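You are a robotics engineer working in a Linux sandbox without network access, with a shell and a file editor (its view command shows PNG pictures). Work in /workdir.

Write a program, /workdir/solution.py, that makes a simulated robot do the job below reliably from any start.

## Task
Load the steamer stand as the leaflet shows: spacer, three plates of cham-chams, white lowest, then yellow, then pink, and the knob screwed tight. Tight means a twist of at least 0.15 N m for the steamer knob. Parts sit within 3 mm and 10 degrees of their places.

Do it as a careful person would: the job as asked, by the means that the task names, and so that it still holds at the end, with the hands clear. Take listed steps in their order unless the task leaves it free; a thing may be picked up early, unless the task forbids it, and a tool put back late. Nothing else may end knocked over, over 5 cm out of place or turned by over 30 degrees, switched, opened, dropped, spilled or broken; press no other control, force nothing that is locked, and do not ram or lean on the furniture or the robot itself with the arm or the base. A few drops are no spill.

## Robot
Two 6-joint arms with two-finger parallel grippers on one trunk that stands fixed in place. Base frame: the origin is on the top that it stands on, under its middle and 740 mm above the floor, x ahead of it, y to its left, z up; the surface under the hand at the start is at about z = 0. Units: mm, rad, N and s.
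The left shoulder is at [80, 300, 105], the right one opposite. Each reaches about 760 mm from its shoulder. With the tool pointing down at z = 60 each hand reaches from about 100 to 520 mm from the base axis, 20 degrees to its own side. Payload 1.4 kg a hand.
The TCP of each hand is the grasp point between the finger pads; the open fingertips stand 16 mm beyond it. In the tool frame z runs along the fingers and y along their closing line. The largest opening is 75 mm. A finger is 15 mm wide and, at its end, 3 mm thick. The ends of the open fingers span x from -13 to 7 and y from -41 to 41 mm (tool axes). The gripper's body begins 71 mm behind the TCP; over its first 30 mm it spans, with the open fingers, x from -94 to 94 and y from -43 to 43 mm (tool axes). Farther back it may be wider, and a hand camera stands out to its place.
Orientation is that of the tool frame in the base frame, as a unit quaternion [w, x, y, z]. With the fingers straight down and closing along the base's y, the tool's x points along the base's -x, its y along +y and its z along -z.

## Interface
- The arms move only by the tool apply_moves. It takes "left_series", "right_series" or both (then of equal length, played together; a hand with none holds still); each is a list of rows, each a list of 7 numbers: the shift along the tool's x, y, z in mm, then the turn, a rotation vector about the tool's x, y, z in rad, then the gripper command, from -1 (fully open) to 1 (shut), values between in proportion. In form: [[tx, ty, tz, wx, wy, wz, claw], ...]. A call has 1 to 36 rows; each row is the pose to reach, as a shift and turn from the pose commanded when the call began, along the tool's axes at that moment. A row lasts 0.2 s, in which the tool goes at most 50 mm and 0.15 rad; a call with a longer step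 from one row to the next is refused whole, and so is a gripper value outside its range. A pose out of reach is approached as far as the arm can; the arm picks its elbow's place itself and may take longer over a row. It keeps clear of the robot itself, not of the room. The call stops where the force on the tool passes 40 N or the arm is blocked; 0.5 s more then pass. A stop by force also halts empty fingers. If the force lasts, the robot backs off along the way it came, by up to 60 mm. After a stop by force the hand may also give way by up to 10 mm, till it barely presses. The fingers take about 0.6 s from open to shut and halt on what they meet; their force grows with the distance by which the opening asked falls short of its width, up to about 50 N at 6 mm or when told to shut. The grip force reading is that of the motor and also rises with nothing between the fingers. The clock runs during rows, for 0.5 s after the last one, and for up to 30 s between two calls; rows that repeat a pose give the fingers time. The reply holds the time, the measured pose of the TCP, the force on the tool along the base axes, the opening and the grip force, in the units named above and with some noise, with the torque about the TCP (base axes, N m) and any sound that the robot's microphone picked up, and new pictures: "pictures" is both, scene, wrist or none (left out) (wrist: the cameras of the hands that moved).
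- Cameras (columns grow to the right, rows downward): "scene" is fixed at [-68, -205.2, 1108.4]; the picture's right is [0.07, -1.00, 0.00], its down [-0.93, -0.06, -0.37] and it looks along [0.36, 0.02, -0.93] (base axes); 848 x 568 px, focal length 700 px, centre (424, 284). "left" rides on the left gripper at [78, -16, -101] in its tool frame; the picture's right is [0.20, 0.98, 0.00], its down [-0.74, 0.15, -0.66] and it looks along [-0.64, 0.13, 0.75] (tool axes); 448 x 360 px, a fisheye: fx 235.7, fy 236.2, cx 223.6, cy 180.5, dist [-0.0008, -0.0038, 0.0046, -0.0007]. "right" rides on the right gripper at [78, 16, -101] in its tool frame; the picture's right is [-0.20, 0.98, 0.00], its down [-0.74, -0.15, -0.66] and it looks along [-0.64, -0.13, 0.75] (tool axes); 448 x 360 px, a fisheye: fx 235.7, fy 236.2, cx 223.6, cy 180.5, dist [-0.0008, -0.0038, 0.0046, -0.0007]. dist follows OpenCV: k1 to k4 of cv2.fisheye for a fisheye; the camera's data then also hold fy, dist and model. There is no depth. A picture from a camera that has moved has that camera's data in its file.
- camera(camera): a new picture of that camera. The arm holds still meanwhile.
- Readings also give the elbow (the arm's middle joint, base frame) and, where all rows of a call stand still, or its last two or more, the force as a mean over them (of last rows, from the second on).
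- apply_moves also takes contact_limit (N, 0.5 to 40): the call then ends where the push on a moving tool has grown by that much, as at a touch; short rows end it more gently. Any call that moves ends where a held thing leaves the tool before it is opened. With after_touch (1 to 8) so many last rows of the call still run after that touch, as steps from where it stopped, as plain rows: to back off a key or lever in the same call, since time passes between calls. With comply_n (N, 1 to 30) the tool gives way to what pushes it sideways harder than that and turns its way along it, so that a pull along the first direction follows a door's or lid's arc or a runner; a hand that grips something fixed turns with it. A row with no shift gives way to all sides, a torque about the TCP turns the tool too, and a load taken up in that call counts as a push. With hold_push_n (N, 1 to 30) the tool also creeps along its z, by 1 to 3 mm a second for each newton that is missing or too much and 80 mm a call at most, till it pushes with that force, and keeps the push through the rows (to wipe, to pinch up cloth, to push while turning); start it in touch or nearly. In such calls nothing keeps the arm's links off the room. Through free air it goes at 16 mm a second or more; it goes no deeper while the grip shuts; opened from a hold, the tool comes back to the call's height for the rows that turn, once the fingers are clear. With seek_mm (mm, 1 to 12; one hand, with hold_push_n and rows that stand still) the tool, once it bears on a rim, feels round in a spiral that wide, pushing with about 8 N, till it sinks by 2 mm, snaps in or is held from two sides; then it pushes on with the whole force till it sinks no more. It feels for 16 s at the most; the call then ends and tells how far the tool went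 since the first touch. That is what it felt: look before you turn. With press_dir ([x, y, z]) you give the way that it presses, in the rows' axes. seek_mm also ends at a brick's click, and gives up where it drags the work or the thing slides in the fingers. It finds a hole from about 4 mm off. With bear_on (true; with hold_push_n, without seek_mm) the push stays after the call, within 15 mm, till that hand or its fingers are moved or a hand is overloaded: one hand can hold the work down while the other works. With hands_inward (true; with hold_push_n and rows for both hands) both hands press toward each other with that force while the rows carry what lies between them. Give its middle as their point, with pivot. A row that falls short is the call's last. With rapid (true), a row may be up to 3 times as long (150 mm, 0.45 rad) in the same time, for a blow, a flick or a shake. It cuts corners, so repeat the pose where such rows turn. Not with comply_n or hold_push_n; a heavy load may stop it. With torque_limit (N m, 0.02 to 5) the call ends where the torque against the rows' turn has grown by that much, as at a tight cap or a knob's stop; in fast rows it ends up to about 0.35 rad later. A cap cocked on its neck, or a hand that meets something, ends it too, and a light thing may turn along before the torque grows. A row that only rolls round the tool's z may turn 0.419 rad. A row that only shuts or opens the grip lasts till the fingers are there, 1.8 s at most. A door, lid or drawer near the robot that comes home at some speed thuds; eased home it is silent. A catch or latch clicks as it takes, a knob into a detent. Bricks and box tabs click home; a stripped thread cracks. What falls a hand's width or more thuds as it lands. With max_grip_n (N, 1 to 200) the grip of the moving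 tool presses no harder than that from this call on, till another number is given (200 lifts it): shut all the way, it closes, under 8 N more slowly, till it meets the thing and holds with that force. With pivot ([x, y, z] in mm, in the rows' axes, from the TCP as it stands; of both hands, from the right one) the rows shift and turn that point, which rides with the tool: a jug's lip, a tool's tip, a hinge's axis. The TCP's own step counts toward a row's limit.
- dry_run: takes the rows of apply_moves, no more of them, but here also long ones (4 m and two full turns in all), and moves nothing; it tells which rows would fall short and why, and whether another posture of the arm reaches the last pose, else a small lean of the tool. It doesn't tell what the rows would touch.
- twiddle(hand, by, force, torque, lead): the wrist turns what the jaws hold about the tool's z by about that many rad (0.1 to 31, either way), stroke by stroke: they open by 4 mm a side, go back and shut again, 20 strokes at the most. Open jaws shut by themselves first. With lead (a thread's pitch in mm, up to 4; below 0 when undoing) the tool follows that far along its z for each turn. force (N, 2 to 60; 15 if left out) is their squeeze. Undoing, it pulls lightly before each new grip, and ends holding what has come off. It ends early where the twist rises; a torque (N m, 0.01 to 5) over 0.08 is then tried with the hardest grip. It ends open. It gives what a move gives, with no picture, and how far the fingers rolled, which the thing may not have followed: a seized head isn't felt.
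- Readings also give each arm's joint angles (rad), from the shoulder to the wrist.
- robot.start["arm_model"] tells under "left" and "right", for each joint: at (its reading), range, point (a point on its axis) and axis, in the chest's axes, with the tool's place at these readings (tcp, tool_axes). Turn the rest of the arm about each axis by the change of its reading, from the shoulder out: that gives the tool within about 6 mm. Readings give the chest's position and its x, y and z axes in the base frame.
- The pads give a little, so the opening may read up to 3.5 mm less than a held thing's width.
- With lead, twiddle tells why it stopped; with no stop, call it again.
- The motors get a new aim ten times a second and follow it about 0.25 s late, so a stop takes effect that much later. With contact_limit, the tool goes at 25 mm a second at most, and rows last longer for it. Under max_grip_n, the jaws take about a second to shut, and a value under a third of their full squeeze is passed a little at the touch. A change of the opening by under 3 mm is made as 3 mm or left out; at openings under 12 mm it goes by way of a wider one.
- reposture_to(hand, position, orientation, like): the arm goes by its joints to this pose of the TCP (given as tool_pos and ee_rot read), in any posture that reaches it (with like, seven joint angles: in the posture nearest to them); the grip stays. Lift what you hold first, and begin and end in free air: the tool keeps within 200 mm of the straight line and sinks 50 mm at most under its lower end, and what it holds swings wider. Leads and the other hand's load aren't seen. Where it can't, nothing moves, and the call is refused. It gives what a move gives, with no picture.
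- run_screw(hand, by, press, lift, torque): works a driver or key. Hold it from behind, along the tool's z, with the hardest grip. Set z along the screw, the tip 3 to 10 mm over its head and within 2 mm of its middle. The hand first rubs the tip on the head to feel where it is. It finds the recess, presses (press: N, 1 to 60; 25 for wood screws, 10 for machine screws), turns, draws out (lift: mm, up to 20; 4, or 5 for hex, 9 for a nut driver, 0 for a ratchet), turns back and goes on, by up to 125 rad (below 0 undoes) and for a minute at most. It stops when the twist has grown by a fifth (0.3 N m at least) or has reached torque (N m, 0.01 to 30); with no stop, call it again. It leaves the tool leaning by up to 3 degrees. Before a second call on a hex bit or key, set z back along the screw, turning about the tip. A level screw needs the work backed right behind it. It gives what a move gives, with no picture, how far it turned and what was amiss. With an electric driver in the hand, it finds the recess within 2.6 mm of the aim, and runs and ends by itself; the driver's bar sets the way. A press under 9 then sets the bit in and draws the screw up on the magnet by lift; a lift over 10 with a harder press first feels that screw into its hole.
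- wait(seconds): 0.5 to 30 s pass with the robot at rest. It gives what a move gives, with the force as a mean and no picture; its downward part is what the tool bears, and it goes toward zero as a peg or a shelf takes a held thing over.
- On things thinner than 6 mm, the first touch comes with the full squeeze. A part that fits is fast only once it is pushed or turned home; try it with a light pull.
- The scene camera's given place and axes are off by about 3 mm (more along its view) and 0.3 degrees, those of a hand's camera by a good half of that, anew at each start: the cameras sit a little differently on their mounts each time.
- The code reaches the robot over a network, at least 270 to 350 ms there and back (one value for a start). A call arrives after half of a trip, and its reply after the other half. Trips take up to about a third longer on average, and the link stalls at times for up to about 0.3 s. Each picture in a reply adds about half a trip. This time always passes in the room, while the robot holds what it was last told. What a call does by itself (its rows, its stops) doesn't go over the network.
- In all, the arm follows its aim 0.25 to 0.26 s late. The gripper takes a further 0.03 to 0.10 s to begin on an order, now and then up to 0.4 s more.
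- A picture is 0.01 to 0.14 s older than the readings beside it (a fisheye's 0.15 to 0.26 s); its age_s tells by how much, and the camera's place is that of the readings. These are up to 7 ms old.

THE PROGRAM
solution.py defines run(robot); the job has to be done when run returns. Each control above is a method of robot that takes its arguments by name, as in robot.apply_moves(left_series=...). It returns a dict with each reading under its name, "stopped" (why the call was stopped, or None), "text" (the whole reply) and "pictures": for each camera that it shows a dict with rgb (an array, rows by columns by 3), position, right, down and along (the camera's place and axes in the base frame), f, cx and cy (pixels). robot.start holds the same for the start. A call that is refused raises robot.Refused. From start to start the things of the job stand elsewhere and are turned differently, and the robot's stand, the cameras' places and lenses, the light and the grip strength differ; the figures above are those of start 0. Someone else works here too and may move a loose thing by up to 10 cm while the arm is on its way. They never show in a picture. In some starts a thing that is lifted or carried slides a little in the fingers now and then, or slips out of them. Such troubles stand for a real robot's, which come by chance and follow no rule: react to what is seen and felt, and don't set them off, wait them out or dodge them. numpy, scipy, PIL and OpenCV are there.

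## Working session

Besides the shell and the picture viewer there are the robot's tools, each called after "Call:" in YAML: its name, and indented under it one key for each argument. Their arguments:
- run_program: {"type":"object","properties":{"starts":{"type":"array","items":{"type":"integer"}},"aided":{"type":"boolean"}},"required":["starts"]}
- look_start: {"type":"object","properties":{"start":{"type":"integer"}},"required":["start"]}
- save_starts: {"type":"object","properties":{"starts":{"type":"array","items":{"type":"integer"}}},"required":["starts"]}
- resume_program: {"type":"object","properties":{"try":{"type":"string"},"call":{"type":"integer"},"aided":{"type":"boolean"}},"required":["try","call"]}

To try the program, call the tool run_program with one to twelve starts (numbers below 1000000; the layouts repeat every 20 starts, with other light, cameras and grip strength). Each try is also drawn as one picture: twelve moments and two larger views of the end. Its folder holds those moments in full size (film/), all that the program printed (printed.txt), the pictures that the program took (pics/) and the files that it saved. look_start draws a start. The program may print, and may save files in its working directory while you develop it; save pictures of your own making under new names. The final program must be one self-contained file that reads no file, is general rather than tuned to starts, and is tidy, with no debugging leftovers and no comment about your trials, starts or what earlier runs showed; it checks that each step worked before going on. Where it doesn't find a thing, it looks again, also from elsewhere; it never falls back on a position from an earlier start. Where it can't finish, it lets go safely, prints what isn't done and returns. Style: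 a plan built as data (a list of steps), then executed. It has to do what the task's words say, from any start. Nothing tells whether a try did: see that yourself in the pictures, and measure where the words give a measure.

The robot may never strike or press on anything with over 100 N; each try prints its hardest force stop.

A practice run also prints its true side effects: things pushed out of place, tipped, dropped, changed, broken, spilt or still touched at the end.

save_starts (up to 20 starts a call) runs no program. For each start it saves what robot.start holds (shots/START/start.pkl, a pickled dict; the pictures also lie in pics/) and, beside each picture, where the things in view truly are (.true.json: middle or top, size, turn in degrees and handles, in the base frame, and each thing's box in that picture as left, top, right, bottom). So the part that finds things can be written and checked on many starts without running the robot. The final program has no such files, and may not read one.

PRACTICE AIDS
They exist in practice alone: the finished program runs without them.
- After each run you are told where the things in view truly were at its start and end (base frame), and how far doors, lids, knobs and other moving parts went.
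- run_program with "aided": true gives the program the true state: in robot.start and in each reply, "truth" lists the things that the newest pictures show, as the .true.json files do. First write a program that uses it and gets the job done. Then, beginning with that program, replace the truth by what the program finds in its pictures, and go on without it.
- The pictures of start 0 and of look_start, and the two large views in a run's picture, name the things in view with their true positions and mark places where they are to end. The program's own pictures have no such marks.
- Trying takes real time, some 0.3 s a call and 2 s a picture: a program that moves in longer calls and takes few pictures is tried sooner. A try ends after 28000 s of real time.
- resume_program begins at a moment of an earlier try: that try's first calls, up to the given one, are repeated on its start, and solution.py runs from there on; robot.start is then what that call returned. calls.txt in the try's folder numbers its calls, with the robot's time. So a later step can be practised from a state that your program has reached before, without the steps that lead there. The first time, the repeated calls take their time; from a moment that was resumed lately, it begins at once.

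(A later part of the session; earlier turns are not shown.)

```bash
cd /workdir/dev; cat src/c_arm.py
```

```text
# ---------------------------------------------------------------- an arm

# How an arm differs from its readings: joint zeros, shift and tilt of its foot, shift and turn of its
# camera, and the flex per N m of the four joints that bear weight. What is usual, and how far it strays.
ZERO, FOOT_SHIFT, FOOT_TILT, EYE_SHIFT, EYE_TURN, FLEX = (
    slice(a, b) for a, b in ((0, 6), (6, 9), (9, 11), (11, 14), (14, 17), (17, 21)))
USUAL = np.r_[np.zeros(6), 0, 0, -2, rad([0, -0.9]), np.zeros(6), rad([0.065, 0.1, 0.3, 0.5])]
STRAY = np.r_[rad([0.7, 0.7, 0.9, 3, 2, 4]), 15, 10, 6, rad([0.3, 0.4]), 1.5, 1.5, 1.5, rad([0.15] * 3),
              rad([0.02, 0.06, 0.12, 0.2])]
SWING_PLAY, WRIST_PLAY, DEAD_BAND = rad(0.125), rad(0.07), rad(0.45)
MASS, SMALL_MASS = {"plate": 0.1, "stand": 0.3}, 0.02
WIDEST, TRAVEL_FLOOR, TRAVEL_GAP = 75.0, 36.0, 10.0
FOLDED = rad([0, -38, -5, 78, 0, 0])
JOINT_REACH = np.array([400, 350, 300, 200, 170, 110.0])
STIFFNESS = np.array([80, 80, 80, 10, 10, 10.0])
FRICTION, FRICTION_PER_TORQUE, LEAD_GAIN = rad([0.28, 0.12, 0.08, 0.14, 0.16, 0.16]), rad(0.025), 2.5


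def camera_of(picture):
    u, _, vt = np.linalg.svd(np.array([picture["right"], picture["down"], picture["along"]], float).T)
    return pose(picture["position"], u @ vt)


def eased(count):
    """Shares of a way that start and end gently."""
    t = np.arange(1, count + 1) / count
    return t - 0.12 * np.sin(2 * math.pi * t)


class Arm:
    """Moves one arm. Poses and joint angles are the true ones, as far as the calibration knows them."""

    def __init__(self, robot, side, room):
        self.robot, self.side, self.room = robot, side, room
        self.errors = USUAL.copy()
        self.held, self.hold = None, None
        self.width, self.squeeze = WIDEST, 200
        self.rng = np.random.default_rng(0)
        self.note(robot.start)
        self.aim, self.swing = self.read, self.motors[0]
        self.first_motors, self.parked, self.barred = self.motors, False, []
        self.told_eye = inverse(self.read) @ camera_of(robot.start["pictures"][side])

    # -- from readings to the truth and back

    def note(self, reply):
        w, x, y, z = reply[f"{self.side}_ee_rot"]
        self.reply, self.opening = reply, reply[f"{self.side}_opening"]
        self.read = pose(reply[f"{self.side}_tool_pos"], Rotation.from_quat([x, y, z, w]).as_matrix())
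        self.motors = joints_for(pose(FOOT[self.side]), self.read)

    @property
    def foot(self):
        return pose(FOOT[self.side] + self.errors[FOOT_SHIFT], rot([*self.errors[FOOT_TILT], 0]))

    @property
    def eye(self):
        return nudged(self.told_eye, np.r_[self.errors[EYE_SHIFT], self.errors[EYE_TURN]])

    @property
    def load(self):
        return MASS.get(self.held.kind, SMALL_MASS) if self.held else 0.0

    @property
    def state(self):
        return self.motors, np.clip(self.swing - self.motors[0], -SWING_PLAY, SWING_PLAY), self.load

    def give(self, q, load):
        """By how much the links lie beyond the motors' readings, and the torques that cause it."""
        torques = gravity_torques(q, load)
        give = np.zeros_like(q) + self.errors[ZERO]
        give[..., 1:5] += self.errors[FLEX] * torques[..., 1:5]
        give[..., 3:5] += WRIST_PLAY * np.tanh(torques[..., 3:5] / 0.05)
        return give, torques

    def joints(self, motors, slack, load):
        give, torques = self.give(motors + self.errors[ZERO], load)
        return motors + give + np.multiply.outer(slack, np.eye(6)[0]), torques

    @property
    def q(self):
        return self.joints(*self.state)[0]

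    @property
    def T(self):
        return chain(self.foot, self.q)[0]

    def reach(self, T):
        return joints_for(self.foot, T)

    def leeway(self, q):
        """How far the joints are from their limits; negative where they can't get there."""
        zero = self.errors[ZERO]
        least = np.minimum(q - LOWEST - np.maximum(zero, 0), HIGHEST + np.minimum(zero + 0.02, zero) - q)
        return np.nan_to_num(np.minimum(least, HIGHEST + 0.03 - q).min(-1), nan=-1.0)

    # -- keeping clear

    def clearance(self, q, opening=None, skip=(), floor=0.0, cargo=None):
        """The least gap to the room, -99 where out of reach. Gaps to what the robot forbids itself count less."""
        q, opening = np.atleast_2d(q), opening or self.width or self.opening
        free, valid = np.full(len(q), -99.0), self.leeway(q) > 0
        if not valid.any():
            return free
        spheres = hand_spheres(self.side, opening)
        if cargo:
            shape = cargo[0].spheres()
            spheres = np.vstack([spheres, np.c_[carry(cargo[1], shape[:, :3]), shape[:, 3]]])
        points, radii, _ = arm_spheres(self.foot, q[valid], spheres)
        own = self.own_clearance(q[valid], spheres)
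        free[valid] = np.minimum(self.room.clearance(points, radii, (*skip, self.held), floor),
                                 np.where(own > 1, 2 + own / 4, own - 1))
        return free

    def own_clearance(self, q, spheres):
        """How far the arm is from where the robot, going by its readings, stops to keep clear of itself."""
        other = next(side for side in FOOT if side != self.side)
        points, radii, places = arm_spheres(pose(FOOT[self.side]), q - self.errors[ZERO], spheres)
        hand, sizes, large = points[:, :len(spheres)], spheres[:, 3] - 12 * (spheres[:, 0] > 25), radii > 12
        gaps = [from_segment(hand, places[:, 1:2], places[:, 2:3]) - sizes - 45, from_foot(hand, self.side) - sizes - 5,
                from_foot(points, other) - radii - 35]
        gaps += [norm(points[:, large] - centre, axis=-1) - radii[large] - size - 20
                 for centre, size in zip(*arm_spheres(pose(FOOT[other]), FOLDED, hand_spheres(other, WIDEST))[:2]) if size > 16]
        gaps += [norm((q[:, None] - refused) * JOINT_REACH, axis=-1) - 30 for refused in self.barred]
        return np.hstack(gaps).min(1)

    def travel_clearance(self, q):
        return self.clearance(q, floor=TRAVEL_FLOOR, cargo=self.held and (self.held, self.hold))

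    def route(self, goal):
        """Joint angles to pass through on a clear way to the goal (a lazy road map)."""
        start = self.q
        start = np.where(self.leeway(start) > 0, start, self.inside(start))
        ends = self.travel_clearance(np.array([start, goal]))
        for count in (0, 120, 400):
            share = np.clip(self.rng.uniform(-0.8, 1.8, (count, 1)) + self.rng.normal(0, 0.25, (count, 6)), 0, 1)
            lift = self.rng.random((count, 1)) * (self.rng.random((count, 6)) * [1, -0.9, -0.9, 1, 0, 0]
                                                  - [0.5, 0, -0.2, 0.5, 0, 0])
            nodes = self.inside(start + share * (goal - start) + lift * (1 + count / 400))
            nodes = np.vstack([start, goal, nodes[self.travel_clearance(nodes) > TRAVEL_GAP + 3]])
            lengths = norm((nodes[:, None] - nodes) * JOINT_REACH, axis=-1) + 30
            passed = set()
            for _ in range(300):
                before = dijkstra(lengths, indices=1, return_predecessors=True)[1]
                if before[0] < 0:
                    break
                way = [0]
                while way[-1] != 1:
                    way.append(before[way[-1]])
                for a, b in zip(way, way[1:]):
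                    if (a, b) not in passed:
                        t = np.linspace(0, 1, 2 + int(lengths[a, b] / 12))
                        q = nodes[a] + t[:, None] * (nodes[b] - nodes[a])
                        from_ends = norm((q[:, None] - nodes[:2]) * JOINT_REACH, axis=-1)
                        needed = np.minimum((ends - 1.5 + 0.1 * from_ends).min(1), TRAVEL_GAP)
                        if (self.travel_clearance(q) < needed).any():
                            lengths[a, b] = lengths[b, a] = 0
                            break
                        passed.add((a, b))
                else:
                    return nodes[way]
        raise Setback(f"no clear way for the {self.side} arm")

    def inside(self, q):
        zero = self.errors[ZERO]
        return np.clip(q, LOWEST + np.maximum(zero, 0) + 0.005, HIGHEST + np.minimum(zero, 0.03) - 0.005)

    # -- moving

    def send(self, path, push=0.0, **options):
        """Play true joint angles, a row each, pushing down with `push` N. Tells whether they were played out.
        The command leads each joint by what friction and play take up."""
        path = np.array(path)
        give, torques = self.give(path, self.load)
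        bands = FRICTION + FRICTION_PER_TORQUE * np.abs(torques)
        lead, leads = -self.state[1] * np.eye(6)[0], []
        for step, band in zip(np.diff(path, axis=0, prepend=self.q[None]), bands):
            lead = np.clip(lead + LEAD_GAIN * step, -band, band)
            leads.append(lead)
        tools, places, axes = chain(self.foot, path)
        flex = levers(tools[:, :3, 3], places, axes) * (np.reshape(push, (-1, 1)) - 9.81 * self.load) / STIFFNESS
        return self.send_aims(chain(pose(FOOT[self.side]), path - give + leads + flex)[0], **options)

    def send_aims(self, aims, **options):
        steps, last, self.parked = [], self.aim, False
        for aim in aims:
            step = difference(aim, last)
            count = 1 + int(max(norm(step[:3]) / 48, norm(step[3:]) / 0.145))
            steps += [nudged(last, step * (k + 1) / count) for k in range(count)]
            last = aim
        for first in range(0, len(steps), 36):
            part = np.array(steps[first:first + 36])
            claw = np.full(len(part), max(1 - 2 * self.width / WIDEST, -1))
            rows = np.c_[difference(inverse(self.aim) @ part, np.eye(4)), claw].tolist()
            reply = self.robot.apply_moves(**{f"{self.side}_series": rows}, max_grip_n=self.squeeze, **options)
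            self.note(reply)
            self.aim = part[-1]
            if reply["stopped"] or "out of reach" in reply["text"]:
                self.take_stock()
                self.barred += [self.q] * (not reply["stopped"])
                return False
            for swing in joints_for(pose(FOOT[self.side]), part)[:, 0]:
                self.swing = np.clip(self.swing, swing - SWING_PLAY - DEAD_BAND, swing + SWING_PLAY + DEAD_BAND)
            self.swing = self.motors[0] + self.state[1]
        return True

    def take_stock(self):
        """Make the commanded pose, from which all rows count, exactly the one where the hand is read."""
        self.aim, side = self.read, self.side
        with contextlib.suppress(self.robot.Refused):
            self.note(self.robot.reposture_to(hand=side, position=self.reply[f"{side}_tool_pos"],
                                              orientation=self.reply[f"{side}_ee_rot"]))
        self.swing = self.motors[0] + self.state[1]

    def travel(self, T):
        self.travel_to(self.reach(T))

    def travel_to(self, goal):
        """Go to these joint angles; where the robot refuses one way, by another."""
        for _ in range(4):
            if self.leeway(goal) < 0 or any(norm((goal - q) * JOINT_REACH) < 30 for q in self.barred):
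                raise Setback(f"a pose is out of the {self.side} arm's reach")
            way, path, refusals = self.route(goal), [], len(self.barred)
            for a, b in zip(way, way[1:]):
                tools = chain(self.foot, a + np.linspace(0, 1, 9)[:, None] * (b - a))[0]
                steps = norm(difference(tools[1:], tools[:-1]).reshape(-1, 2, 3), axis=2) / (27, 0.082)
                path += list(a + eased(2 + int(8 * steps.max()))[:, None] * (b - a))
            if self.send(path):
                return
            if len(self.barred) == refusals:
                break
        raise Setback(f"the {self.side} arm was held up on its way")

    def park(self):
        if not self.parked:
            self.travel_to(FOLDED)
            self.take_stock()
            self.parked = True

    def line(self, start, end, step):
        change = difference(end, start)
        count = 1 + int(max(norm(change[:3]), norm(change[3:]) * 150) / step)
        return self.reach(nudged(start, change * eased(count)[:, None]))

    def slide(self, T, step=8.0, start=None, **options):
        """Go straight to T, by about `step` mm a row."""
        path = self.line(self.T if start is None else start, T, step)
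        if np.isnan(path).any():
            raise Setback(f"a straight move is out of the {self.side} arm's reach")
        return self.send(path, **options)

    def settle(self, T, within, tries):
        """Nudge the hand until it is truly at T. Returns the shift that is left."""
        goal = aim = self.reach(T)
        for attempt in range(tries + 1):
            miss = difference(T, self.T)
            if attempt == tries or np.isnan(goal).any() or norm(miss * [1, 1, 0.6, 30, 30, 20]) < within:
                return miss[:3]
            aim = aim + 0.15 * (goal - self.q)
            self.send([aim])

    def grip(self, width, squeeze=None, rows=2):
        """Set the opening (mm); with 0 the fingers shut on what is there with `squeeze` N."""
        self.width, self.squeeze = width, squeeze or self.squeeze
        self.send_aims([self.aim] * rows)
        return self.opening

    def look(self):
        self.send_aims([self.aim], pictures="wrist")
        picture = self.reply["pictures"][self.side]
        axes = camera_of(picture)[:3, :3] @ self.told_eye[:3, :3].T
        self.motors = joints_for(pose(FOOT[self.side]), pose(self.read[:3, 3], axes))
        if self.held:
            self.held.T = self.T @ self.hold
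        return View(picture, self)


# ---------------------------------------------------------------- calibration

Sighting = namedtuple("Sighting", "arm state mark seen weight height period")


class Calibration:
    """Fits both arms' errors and the landmarks' places to all sightings so far."""

    def __init__(self, arms):
        self.arms, self.sightings = arms, []

    def add(self, view, mark, T, spread, height, period):
        """`view` showed something at T, with that covariance, which sits `height` above the landmark."""
        spread = spread + np.diag(np.r_[0.3, 0.3, 0.3, rad([0.15, 0.15, 0.15])]**2)
        weight = np.linalg.cholesky(np.linalg.inv(spread)).T
        self.sightings.append(Sighting(view.arm, view.state, mark, inverse(view.T) @ T, weight, height, period))

    @staticmethod
    def slopes(arm, states, seen=None):
        """Where poses in the arm's camera (else its tool) lie, and how that changes with each error."""
        q, torques = arm.joints(*map(np.array, zip(*states)))
        tool, places, axes = chain(arm.foot, q)
        T = tool if seen is None else tool @ arm.eye @ seen

        def turning(about, points):
            moved = np.cross(about, T[:, None, :3, 3] - points)
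            return np.swapaxes(np.concatenate(np.broadcast_arrays(moved, about), -1), 1, 2)

        J = np.zeros((len(q), 6, len(USUAL)))
        J[..., ZERO] = turning(axes, places)
        J[..., FLEX] = J[..., 1:5] * torques[:, None, 1:5]
        J[:, :3, FOOT_SHIFT] = np.eye(3)
        J[..., FOOT_TILT] = turning(np.eye(3)[:2], places[:, :1])
        if seen is not None:
            J[:, :3, EYE_SHIFT] = tool[:, :3, :3]
            J[..., EYE_TURN] = turning(np.swapaxes(tool[:, :3, :3], 1, 2), (tool @ arm.eye)[:, None, :3, 3])
        return T, J

    def priors(self, arm):
        """Errors are near the usual, and small in the tool's place where the arm began."""
        T, J = self.slopes(arm, [(arm.first_motors, 0.0, 0.0)])
        off = T[0, :3, 3] - chain(pose(FOOT[arm.side]), arm.first_motors)[0][:3, 3]
        return np.r_[(arm.errors - USUAL) / STRAY, off / 2.5], np.vstack([np.diag(1 / STRAY), J[0, :3] / 2.5])

    def misses(self, arm, sightings, tolerance):
        """The weighted misses of an arm's sightings, and their slopes by its errors and the landmark's place."""
        _, states, marks, seen, weight, heights, periods = zip(*sightings)
        T, J = self.slopes(arm, states, np.array(seen))
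        places = np.array([mark.place for mark in marks])
        yaws = yaw_of(T) - wrap(yaw_of(T) - places[:, 3], np.array(periods))
        miss = np.array(weight) @ difference(T, upright(places[:, :3] + np.outer(heights, UP), yaws))[..., None]
        trust = 1 / np.sqrt(1 + (norm(miss, axis=1, keepdims=True) / tolerance)**2)
        J = np.concatenate([J, np.tile(-np.eye(6)[:, [0, 1, 2, 5]], (len(J), 1, 1))], -1)
        return trust * miss, trust * np.array(weight) @ J

    def solve(self, tolerances=(30, 4, 4)):
        n, marks = len(USUAL), list(dict.fromkeys(sighting.mark for sighting in self.sightings))
        column = {arm: np.arange(n) + n * k for k, arm in enumerate(self.arms)}
        column |= {mark: np.arange(4) + n * len(self.arms) + 4 * k for k, mark in enumerate(marks)}
        size = n * len(self.arms) + 4 * len(marks)
        for tolerance in tolerances:
            normal, pull = 1e-6 * np.eye(size), np.zeros(size)
            for mark in marks:
                k = column[mark][2]
                normal[k, k], pull[k] = mark.doubt**-2, (mark.height - mark.place[2]) / mark.doubt**2
            for arm in self.arms:
                miss, J = self.priors(arm)
                normal[np.ix_(column[arm], column[arm])] += J.T @ J
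                pull[column[arm]] -= J.T @ miss
                if sightings := [sighting for sighting in self.sightings if sighting.arm is arm]:
                    miss, J = self.misses(arm, sightings, tolerance)
                    columns = np.array([np.r_[column[arm], column[sighting.mark]] for sighting in sightings])
                    np.add.at(normal, (columns[:, :, None], columns[:, None]), np.swapaxes(J, 1, 2) @ J)
                    np.add.at(pull, columns, -(J * miss).sum(1))
            step = np.linalg.solve(normal, pull)
            for arm in self.arms:
                arm.errors += step[column[arm]]
            for mark in marks:
                mark.place += step[column[mark]]
```

```bash
cd /workdir/dev; cat src/f_find.py
```

```text
# ---------------------------------------------------------------- finding things and keeping track of them

COLOURS = ("white", "yellow", "pink")
WANTED = {("stand", None): 1, ("plate", None): 3, ("spacer", None): 1, ("knob", None): 1} | {
    ("sweet", colour): 4 for colour in COLOURS}
DISCS = {"plate": (PLATE_RIM, PLATE_TOP), "stand": BASE_FACE}


def disc(radius):
    n = int(radius)
    return (np.hypot(*np.mgrid[-n:n + 1, -n:n + 1]) <= radius).astype("uint8")


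class TopView:
    """A picture redrawn on a level at some height."""

    CELL = 3.0

    def __init__(self, view, height):
        steps = np.arange(-450, 451, self.CELL)
        self.view, self.spots = view, grid(steps, steps, [height]).reshape(len(steps), -1, 3) + view.at * (1, 1, 0)
        self.uv, seen = view.overhead(self.spots, 28)
        self.seen = seen.astype("float32")

    def mean(self, image, inner, outer):
        """Round each spot, the image's mean between two radii, and the share of that ring which shows."""
        ring = disc(outer / self.CELL).astype("float32")
        ring *= np.hypot(*(np.indices(ring.shape) - len(ring) // 2)) >= inner / self.CELL
        total, shown = (cv2.filter2D(layer, -1, ring / ring.sum(), borderType=cv2.BORDER_CONSTANT)
                        for layer in (self.view.pick(image, self.uv) * self.seen, self.seen))
        return total / np.maximum(shown, 1e-3), shown

    def blobs(self, image, inner, ring, shown, least):
        """Spots round which the image is higher within `inner` than on the ring, the plainest first."""
        (within, shown_within), (around, shown_around) = self.mean(image, 0, inner), self.mean(image, *ring)
        score = (within - around) * (shown_within > shown) * (shown_around > 0.7 * shown)
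        peaks = (score > least) & (score == ndimage.maximum_filter(score, int(2 * ring[0] / self.CELL)))
        return self.spots[peaks][np.argsort(-score[peaks])]


def likely_spots(view, kind):
    """Where the picture may show a thing of that kind."""
    if kind in DISCS:
        radius = DISCS[kind][0]
        return TopView(view, 9).blobs(1 - view.table, radius - 7, (radius + 8, radius + 18), 0.55, 0.55)[:4]
    if kind == "sweet":
        return TopView(view, 14).blobs(view.logs[..., 0], 9, (26, 34), 0.8, 0.2)[:20]
    return TopView(view, 14).blobs(1 - view.table, 7, (30, 38), 0.8, 0.35)[:10]


def fit_lying(view, thing, doubt):
    """A resting cham-cham, tried in each way that it can lie; the picture votes on them."""
    if thing.plate:
        return fit_on_plate(view, thing.T, loose(doubt, 2, 0.2, 0.3), thing.plate.T)
    if thing.askew:
        return fit_sweet(view, thing.T, loose(doubt, 2, 0.3, 0.3))
    T, fits = thing.T, {}
    for k in np.argsort(-thing.votes, kind="stable")[:1 if thing.votes.max() - np.sort(thing.votes)[-2] > 40 else 4]:
        middle = view.on_level(view.project(T[:3, 3]), thing.bed + ROLL_HEIGHTS[k])
        guess = pose(middle, spin(2, yaw_of(T)) @ spin(0, ROLLS[k]))
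        if fit := fit_sweet(view, guess, loose(2, 1, 0.02, 0.2) if fits else loose(doubt, 1, 0.02, 0.3)):
            fits[k], T = fit, fit.T
    if not fits:
        return None
    best = max(fits.values(), key=lambda fit: fit.score)
    if best.score > 28 and thing.votes.max() - np.sort(thing.votes)[-2] <= 40:
        thing.votes += [max(fits[k].score - best.score, -20) if k in fits else -20 for k in range(len(ROLLS))]
    best.T = upright(best.at, yaw_of(best.T))
    return best


class Eyes:
    """Keeps the room up to date with what the hands' cameras show."""

    def __init__(self, room):
        self.room, self.calibration = room, Calibration(room.arms)
        self.practice = dict.fromkeys(room.arms, 0)
        self.sought, self.hunches, self.gone, self.anywhere = list(DISCS), [], [], False

    def doubt(self, arm):
        """How far from its known place a thing may show in this arm's pictures."""
        return 7 + 40 / (1 + self.practice[arm])**1.5

    def missing(self):
        return [wanted for wanted, count in WANTED.items()
                if len(self.room.all(*wanted)) < count and wanted[0] in self.sought]

    def forget(self, thing):
        """It will be sought again, first round where it was."""
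        if thing in self.room.things:
            self.room.things.remove(thing)
            self.gone.append(thing)

    def look(self, arm):
        view = arm.look()
        self.follow(view, self.room.things)
        self.discover(view)
        if self.anywhere and any(kind == "sweet" for kind, _ in self.missing()):
            self.discover_on_plates(view)
        self.push_wall(view)
        return view

    def refresh(self, view):
        self.calibration.solve()
        view.update()
        self.room.update()

    def sightings_of(self, mark):
        return [sighting for sighting in self.calibration.sightings if sighting.mark is mark]

    def follow(self, view, things):
        """Measure anew those of the things that the picture should show, and forget any that has gone."""
        top = self.room.top
        for thing in [t for t in things if t is top or (t.mark and not (top and t.kind == "stand"))]:
            far, large = norm(view.at - thing.at), thing.kind in DISCS
            known = len(self.sightings_of(thing.mark))
            if far > (300 if thing is top else 460 if large else 380 if known < 6 else 230):
                continue
            points = thing.parts()[0]
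            clear = view.without([t for t in self.room.things if t is not thing], points.mean(0))
            uv, shown = clear.overhead(points, 18)
            if shown.mean() < (0.4 if large else 0.7):
                continue
            if fit := self.measure(clear, thing, self.doubt(view.arm) + (15 if large else 4) * (known == 1)):
                self.record(view, thing, fit)
            elif thing.mark and far < 330 and shown.mean() > 0.85 and not (self.anywhere and thing.kind == "stand"):
                if view.pick(view.table, uv.mean(0) + 0.7 * (uv - uv.mean(0))).mean() > (0.3 if large else 0.9):
                    self.forget(thing)
        self.refresh(view)
        if top in view.seen:
            self.follow_in_pockets(view)

    def follow_in_pockets(self, view):
        """Measure the cham-chams in the top plate against that plate."""
        room, frame = self.room, view.place(self.room.top) @ inverse(self.room.top.seat)
        for thing in [thing for thing in room.stacked("sweet") if thing.at[2] > room.top.at[2]]:
            guess, clear = frame @ thing.seat, view.without([t for t in room.things if t is not thing], thing.at)
            if norm(view.at - thing.at) < 280 and clear.overhead(carry(guess, CLOUDS["sweet"]), 30)[1].mean() > 0.7:
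                if fit := fit_on_plate(clear, guess, loose(4, 0.4, 0.03, 0.2), view.place(room.top)):
                    thing.seats.append(inverse(frame) @ fit.T)
                    x, y, turn = np.median([[*seat[:2, 3], wrap(yaw_of(seat) - yaw_of(thing.seat))] for seat in thing.seats[-5:]], 0)
                    room.stack(thing, upright((x, y, thing.seat[2, 3]), yaw_of(thing.seat) + turn))

    @staticmethod
    def measure(view, thing, doubt):
        if thing.kind == "sweet":
            return fit_lying(view, thing, doubt)
        stray = loose(doubt, doubt, doubt / 400 + 0.02 * thing.stacked) if thing.kind in DISCS else loose(doubt, 1, 0.02)
        return FITS[thing.kind](view, thing.T, stray)

    def record(self, view, thing, fit):
        """Pass a sighting on to the calibration. Of a small thing only the direction counts."""
        owner, height, spread, T = thing, 0.0, fit.spread.copy(), fit.T
        far, sight = norm(fit.at - view.at), unit(fit.at - view.at)
        off = norm(np.cross(fit.at - thing.at, sight))
        moved = off > 4 + far / 80
        if thing.stacked:
            owner, height = self.room.one("stand"), thing.seat[2, 3]
            if abs(fit.at[2] - height) > 2 + self.doubt(view.arm) / 4:
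                return
            turn = wrap(yaw_of(T) - yaw_of(thing.T), QUARTER)
            turn *= abs(turn) > 2 * math.sqrt(spread[5, 5])
            T, moved = T @ upright((0, 0, 0), yaw_of(thing.T) + turn - yaw_of(T)), off > 1 + far / 250 or abs(turn) > rad(1)
            spread = np.diag(np.r_[spread.diagonal()[:3] + (0.1, 0.1, 0.3), 1, 1, min(spread[5, 5], 1) + rad(0.3)**2])
        elif thing.kind not in DISCS:
            spread = np.diag([*[(0.4 + far / 300)**2] * 3, 9, 9, spread[5, 5] + (far / 5000)**2])
            spread[:3, :3] += 900 * np.outer(sight, sight)
        if moved and self.doubt(view.arm) < 10 and len(self.sightings_of(owner.mark)) > (not thing.stacked):
            owner.mark = Landmark(T if thing.stacked else pose(fit.at, owner.T[:3, :3]), owner.mark.height, owner.mark.doubt)
        if thing.kind == "sweet" and not thing.plate:
            thing.hues.append(hue_of(view, T))
            thing.colour = colour_of(thing.hues)
        view.seen[thing] = inverse(view.T) @ T
        thing.plain_sights += fit.plain
        self.calibration.add(view, owner.mark, T, spread, height, math.pi if thing.kind == "sweet" else QUARTER)
        self.practice[view.arm] += thing.kind in DISCS

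    def discover(self, view):
        """Look for what is missing. What isn't plain enough is kept as a hunch."""
        room, doubt = self.room, self.doubt(view.arm)
        for kind in sorted({kind for kind, _ in self.missing()}, key=("plate", "stand", "sweet", "spacer", "knob").index):
            large, clear = kind in DISCS, view.without(room.things)
            for spot in likely_spots(clear, kind):
                if norm(view.at - spot) > (520 if large else 440) or not self.may_lie_at(kind, spot):
                    continue
                bed = BOARD_TOP * (room.off_board(spot) < 0)
                middle = view.on_level(view.project(spot), bed + (9 if large else 10 if kind == "sweet" else 15))
                guess = upright([*middle[:2], bed + 10 * (kind == "sweet")])
                fit = FITS[kind](view if large else clear, guess,
                                 loose(doubt, doubt, doubt / 400) if large else loose(7, 2, 0.03))
                if kind == "sweet" and not (fit and fit.plain):
                    leaning = fit_sweet(clear, guess, loose(7, 3, 0.3))
                    fit = leaning if leaning and leaning.met["outline"] >= 42 else fit
                if not fit or abs(fit.at[2] - guess[2, 3]) > doubt or not self.may_lie_at(kind, fit.at):
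                    continue
                if fit.plain:
                    self.adopt(view, kind, fit, guess[2, 3])
                else:
                    self.hunches.append(Thing(kind, fit.T))

    def discover_on_plates(self, view):
        """A cham-cham that was dropped or badly laid may lie on a plate."""
        clear = view.without(self.room.all("sweet"))
        for plate in [thing for thing in view.seen if thing.kind == "plate" and norm(view.at - thing.at) < 300]:
            for spot in TopView(clear, plate.at[2] + 18).blobs(view.warm, 9, (20, 28), 0.7, 0.25)[:8]:
                if 15 < gap(spot, plate.at) < PLATE_RIM and all(t.distance(spot) > 4 for t in self.room.all("sweet")):
                    fit = fit_on_plate(clear, upright(spot), loose(7, 3, 0.1), plate.T)
                    if fit and fit.share > 0.7:
                        self.adopt(view, "sweet", fit, fit.at[2], plate)

    def find_stack(self, views):
        """Seek the stand all round where it was. Plates that do not show on it count as lost."""
        room, stand = self.room, self.room.one("stand")
        for target in sorted(room.stacked("plate"), key=lambda plate: -plate.at[2]) + [stand]:
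            for view, shift in ((view, shift) for view in views for shift in grid(*[(0, -50, 50, -100, 100)] * 2, [0])):
                fit = FITS[target.kind](view, shifted(target.T, shift), loose(27, 3, 0.02))
                if fit and fit.plain and abs(fit.at[2] - target.at[2]) < 8:
                    room.things = [t for t in room.things if not (t.stacked and t.at[2] > target.at[2] + 30)]
                    return room.move_stand(fit.T)

    def adopt(self, view, kind, fit, height, plate=None):
        thing = Thing(kind, fit.T, colour_of([hue_of(view, fit.T)]) if kind == "sweet" else None)
        if (kind, thing.colour) in self.missing():
            self.room.put(thing, upright([*fit.at[:2], height], yaw_of(fit.T)), plate)
            self.room.things.append(thing)
            self.room.found_at += [fit.at] * (not plate)
            self.record(view, thing, fit)
            self.refresh(view)

    def may_lie_at(self, kind, point):
        """Whether the place is within reach and free of everything that is known."""
        room, point, size = self.room, point * (1, 1, 0), DISCS[kind][0] - 25 if kind in DISCS else 4
        return (min(gap(point, foot) for foot in FOOT.values()) < 780 and point[0] > 0
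                and all(t.distance(point + 8 * UP) > size for t in room.things if t.kind != "board" and t.at[2] < 30)
                and (kind in DISCS or (room.to_cards[room.cells(point)] > 0 and room.heights[room.cells(point)] < 25
                                       and all(gap(point, stand.at) < 600 for stand in room.all("stand")))))

    def push_wall(self, view):
        """The wall on the left stands beyond the plates, and beyond the farthest bare table that has been seen."""
        edges = [self.room.left_wall] + [plate.at[1] + PLATE_RIM + 12 for plate in self.room.loose("plate")]
        if view.at[1] > self.room.left_wall - 400:
            top = TopView(view, 0)
            share, shown = top.mean(view.table, 0, 20)
            edges += list(top.spots[(share > 0.9) & (shown > 0.9), 1] + 18 - 1.5 * self.doubt(view.arm))
        self.room.left_wall = max(edges)

    def chart(self, views):
        """Map what isn't bare table: the board, the upright cards and the low clutter."""
        room, cell, x = self.room, Room.CELL, Room.SPOTS[..., 0]
        votes, bare = np.zeros((2, *x.shape))
        for view in views:
            view.update()
            uv, shown = view.without(room.things + self.gone).overhead(Room.SPOTS)
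            votes, bare = votes + shown, bare + shown * view.pick(view.table, uv)
        covered = bare < 0.35 * votes
        room.things = [thing for thing in room.things if thing.kind != "board"]
        if (T := board_on(np.where(votes > 0, covered, 0.5))) is not None:
            room.things.append(Thing("board", T))
        covered &= (room.off_board(Room.SPOTS) > 10) & (Room.SPOTS[..., 1] < room.left_wall)
        cards = ndimage.binary_opening(covered & (x > Room.FAR), disc(20 / cell))
        room.to_cards = cell * (ndimage.distance_transform_edt(~cards) - ndimage.distance_transform_edt(cards))
        if not cards.any():
            room.to_cards = Room.FAR - x
        clutter = np.zeros(x.shape, "uint8")
        low = ndimage.binary_opening(covered & (x > 110) & (x <= Room.FAR), disc(1)).astype("uint8")
        for contour in cv2.findContours(low, cv2.RETR_EXTERNAL, cv2.CHAIN_APPROX_SIMPLE)[0]:
            if cv2.contourArea(cv2.convexHull(contour)) * cell**2 > 5000:
                cv2.fillConvexPoly(clutter, cv2.convexHull(contour), 1)
        room.heights = clutter * np.minimum(8 + cell * ndimage.distance_transform_edt(clutter), Room.CLUTTER)


def board_on(covered):
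    """The pose of the square board on a map of the table, if there is one."""
    covered, tries = blur(covered.astype("float32"), 1.0), []
    (inner, _), (outer, _) = (square(BOARD_HALF + d, 0, 15, 0.9) for d in (-4, 8))

    def score(T):
        within, around = (ndimage.map_coordinates(covered, np.moveaxis(
            (carry(T, ring) - Room.SPOTS[0, 0])[..., :2] / Room.CELL, -1, 0), order=1) for ring in (inner, outer))
        return (within - around).mean(-1)

    filled = ndimage.uniform_filter(covered, int(1.8 * BOARD_HALF / Room.CELL))[::2, ::2] > 0.8
    places = Room.SPOTS[::2, ::2][filled & (Room.SPOTS[::2, ::2, 0] < Room.FAR)]
    if not len(places):
        return None
    tries = [upright(places, yaw) for yaw in QUARTER_TURNS[::8]]
    best = max((T[score(T).argmax()] for T in tries), key=score)
    x, y, yaw = grid(np.arange(-6, 7), np.arange(-6, 7), rad(np.arange(-3, 3.1, 0.5))).T
    near = upright(best[:3, 3] + np.c_[x, y, 0 * x], yaw_of(best) + yaw)
    return near[score(near).argmax()] if score(near).max() > 0.5 else None
```

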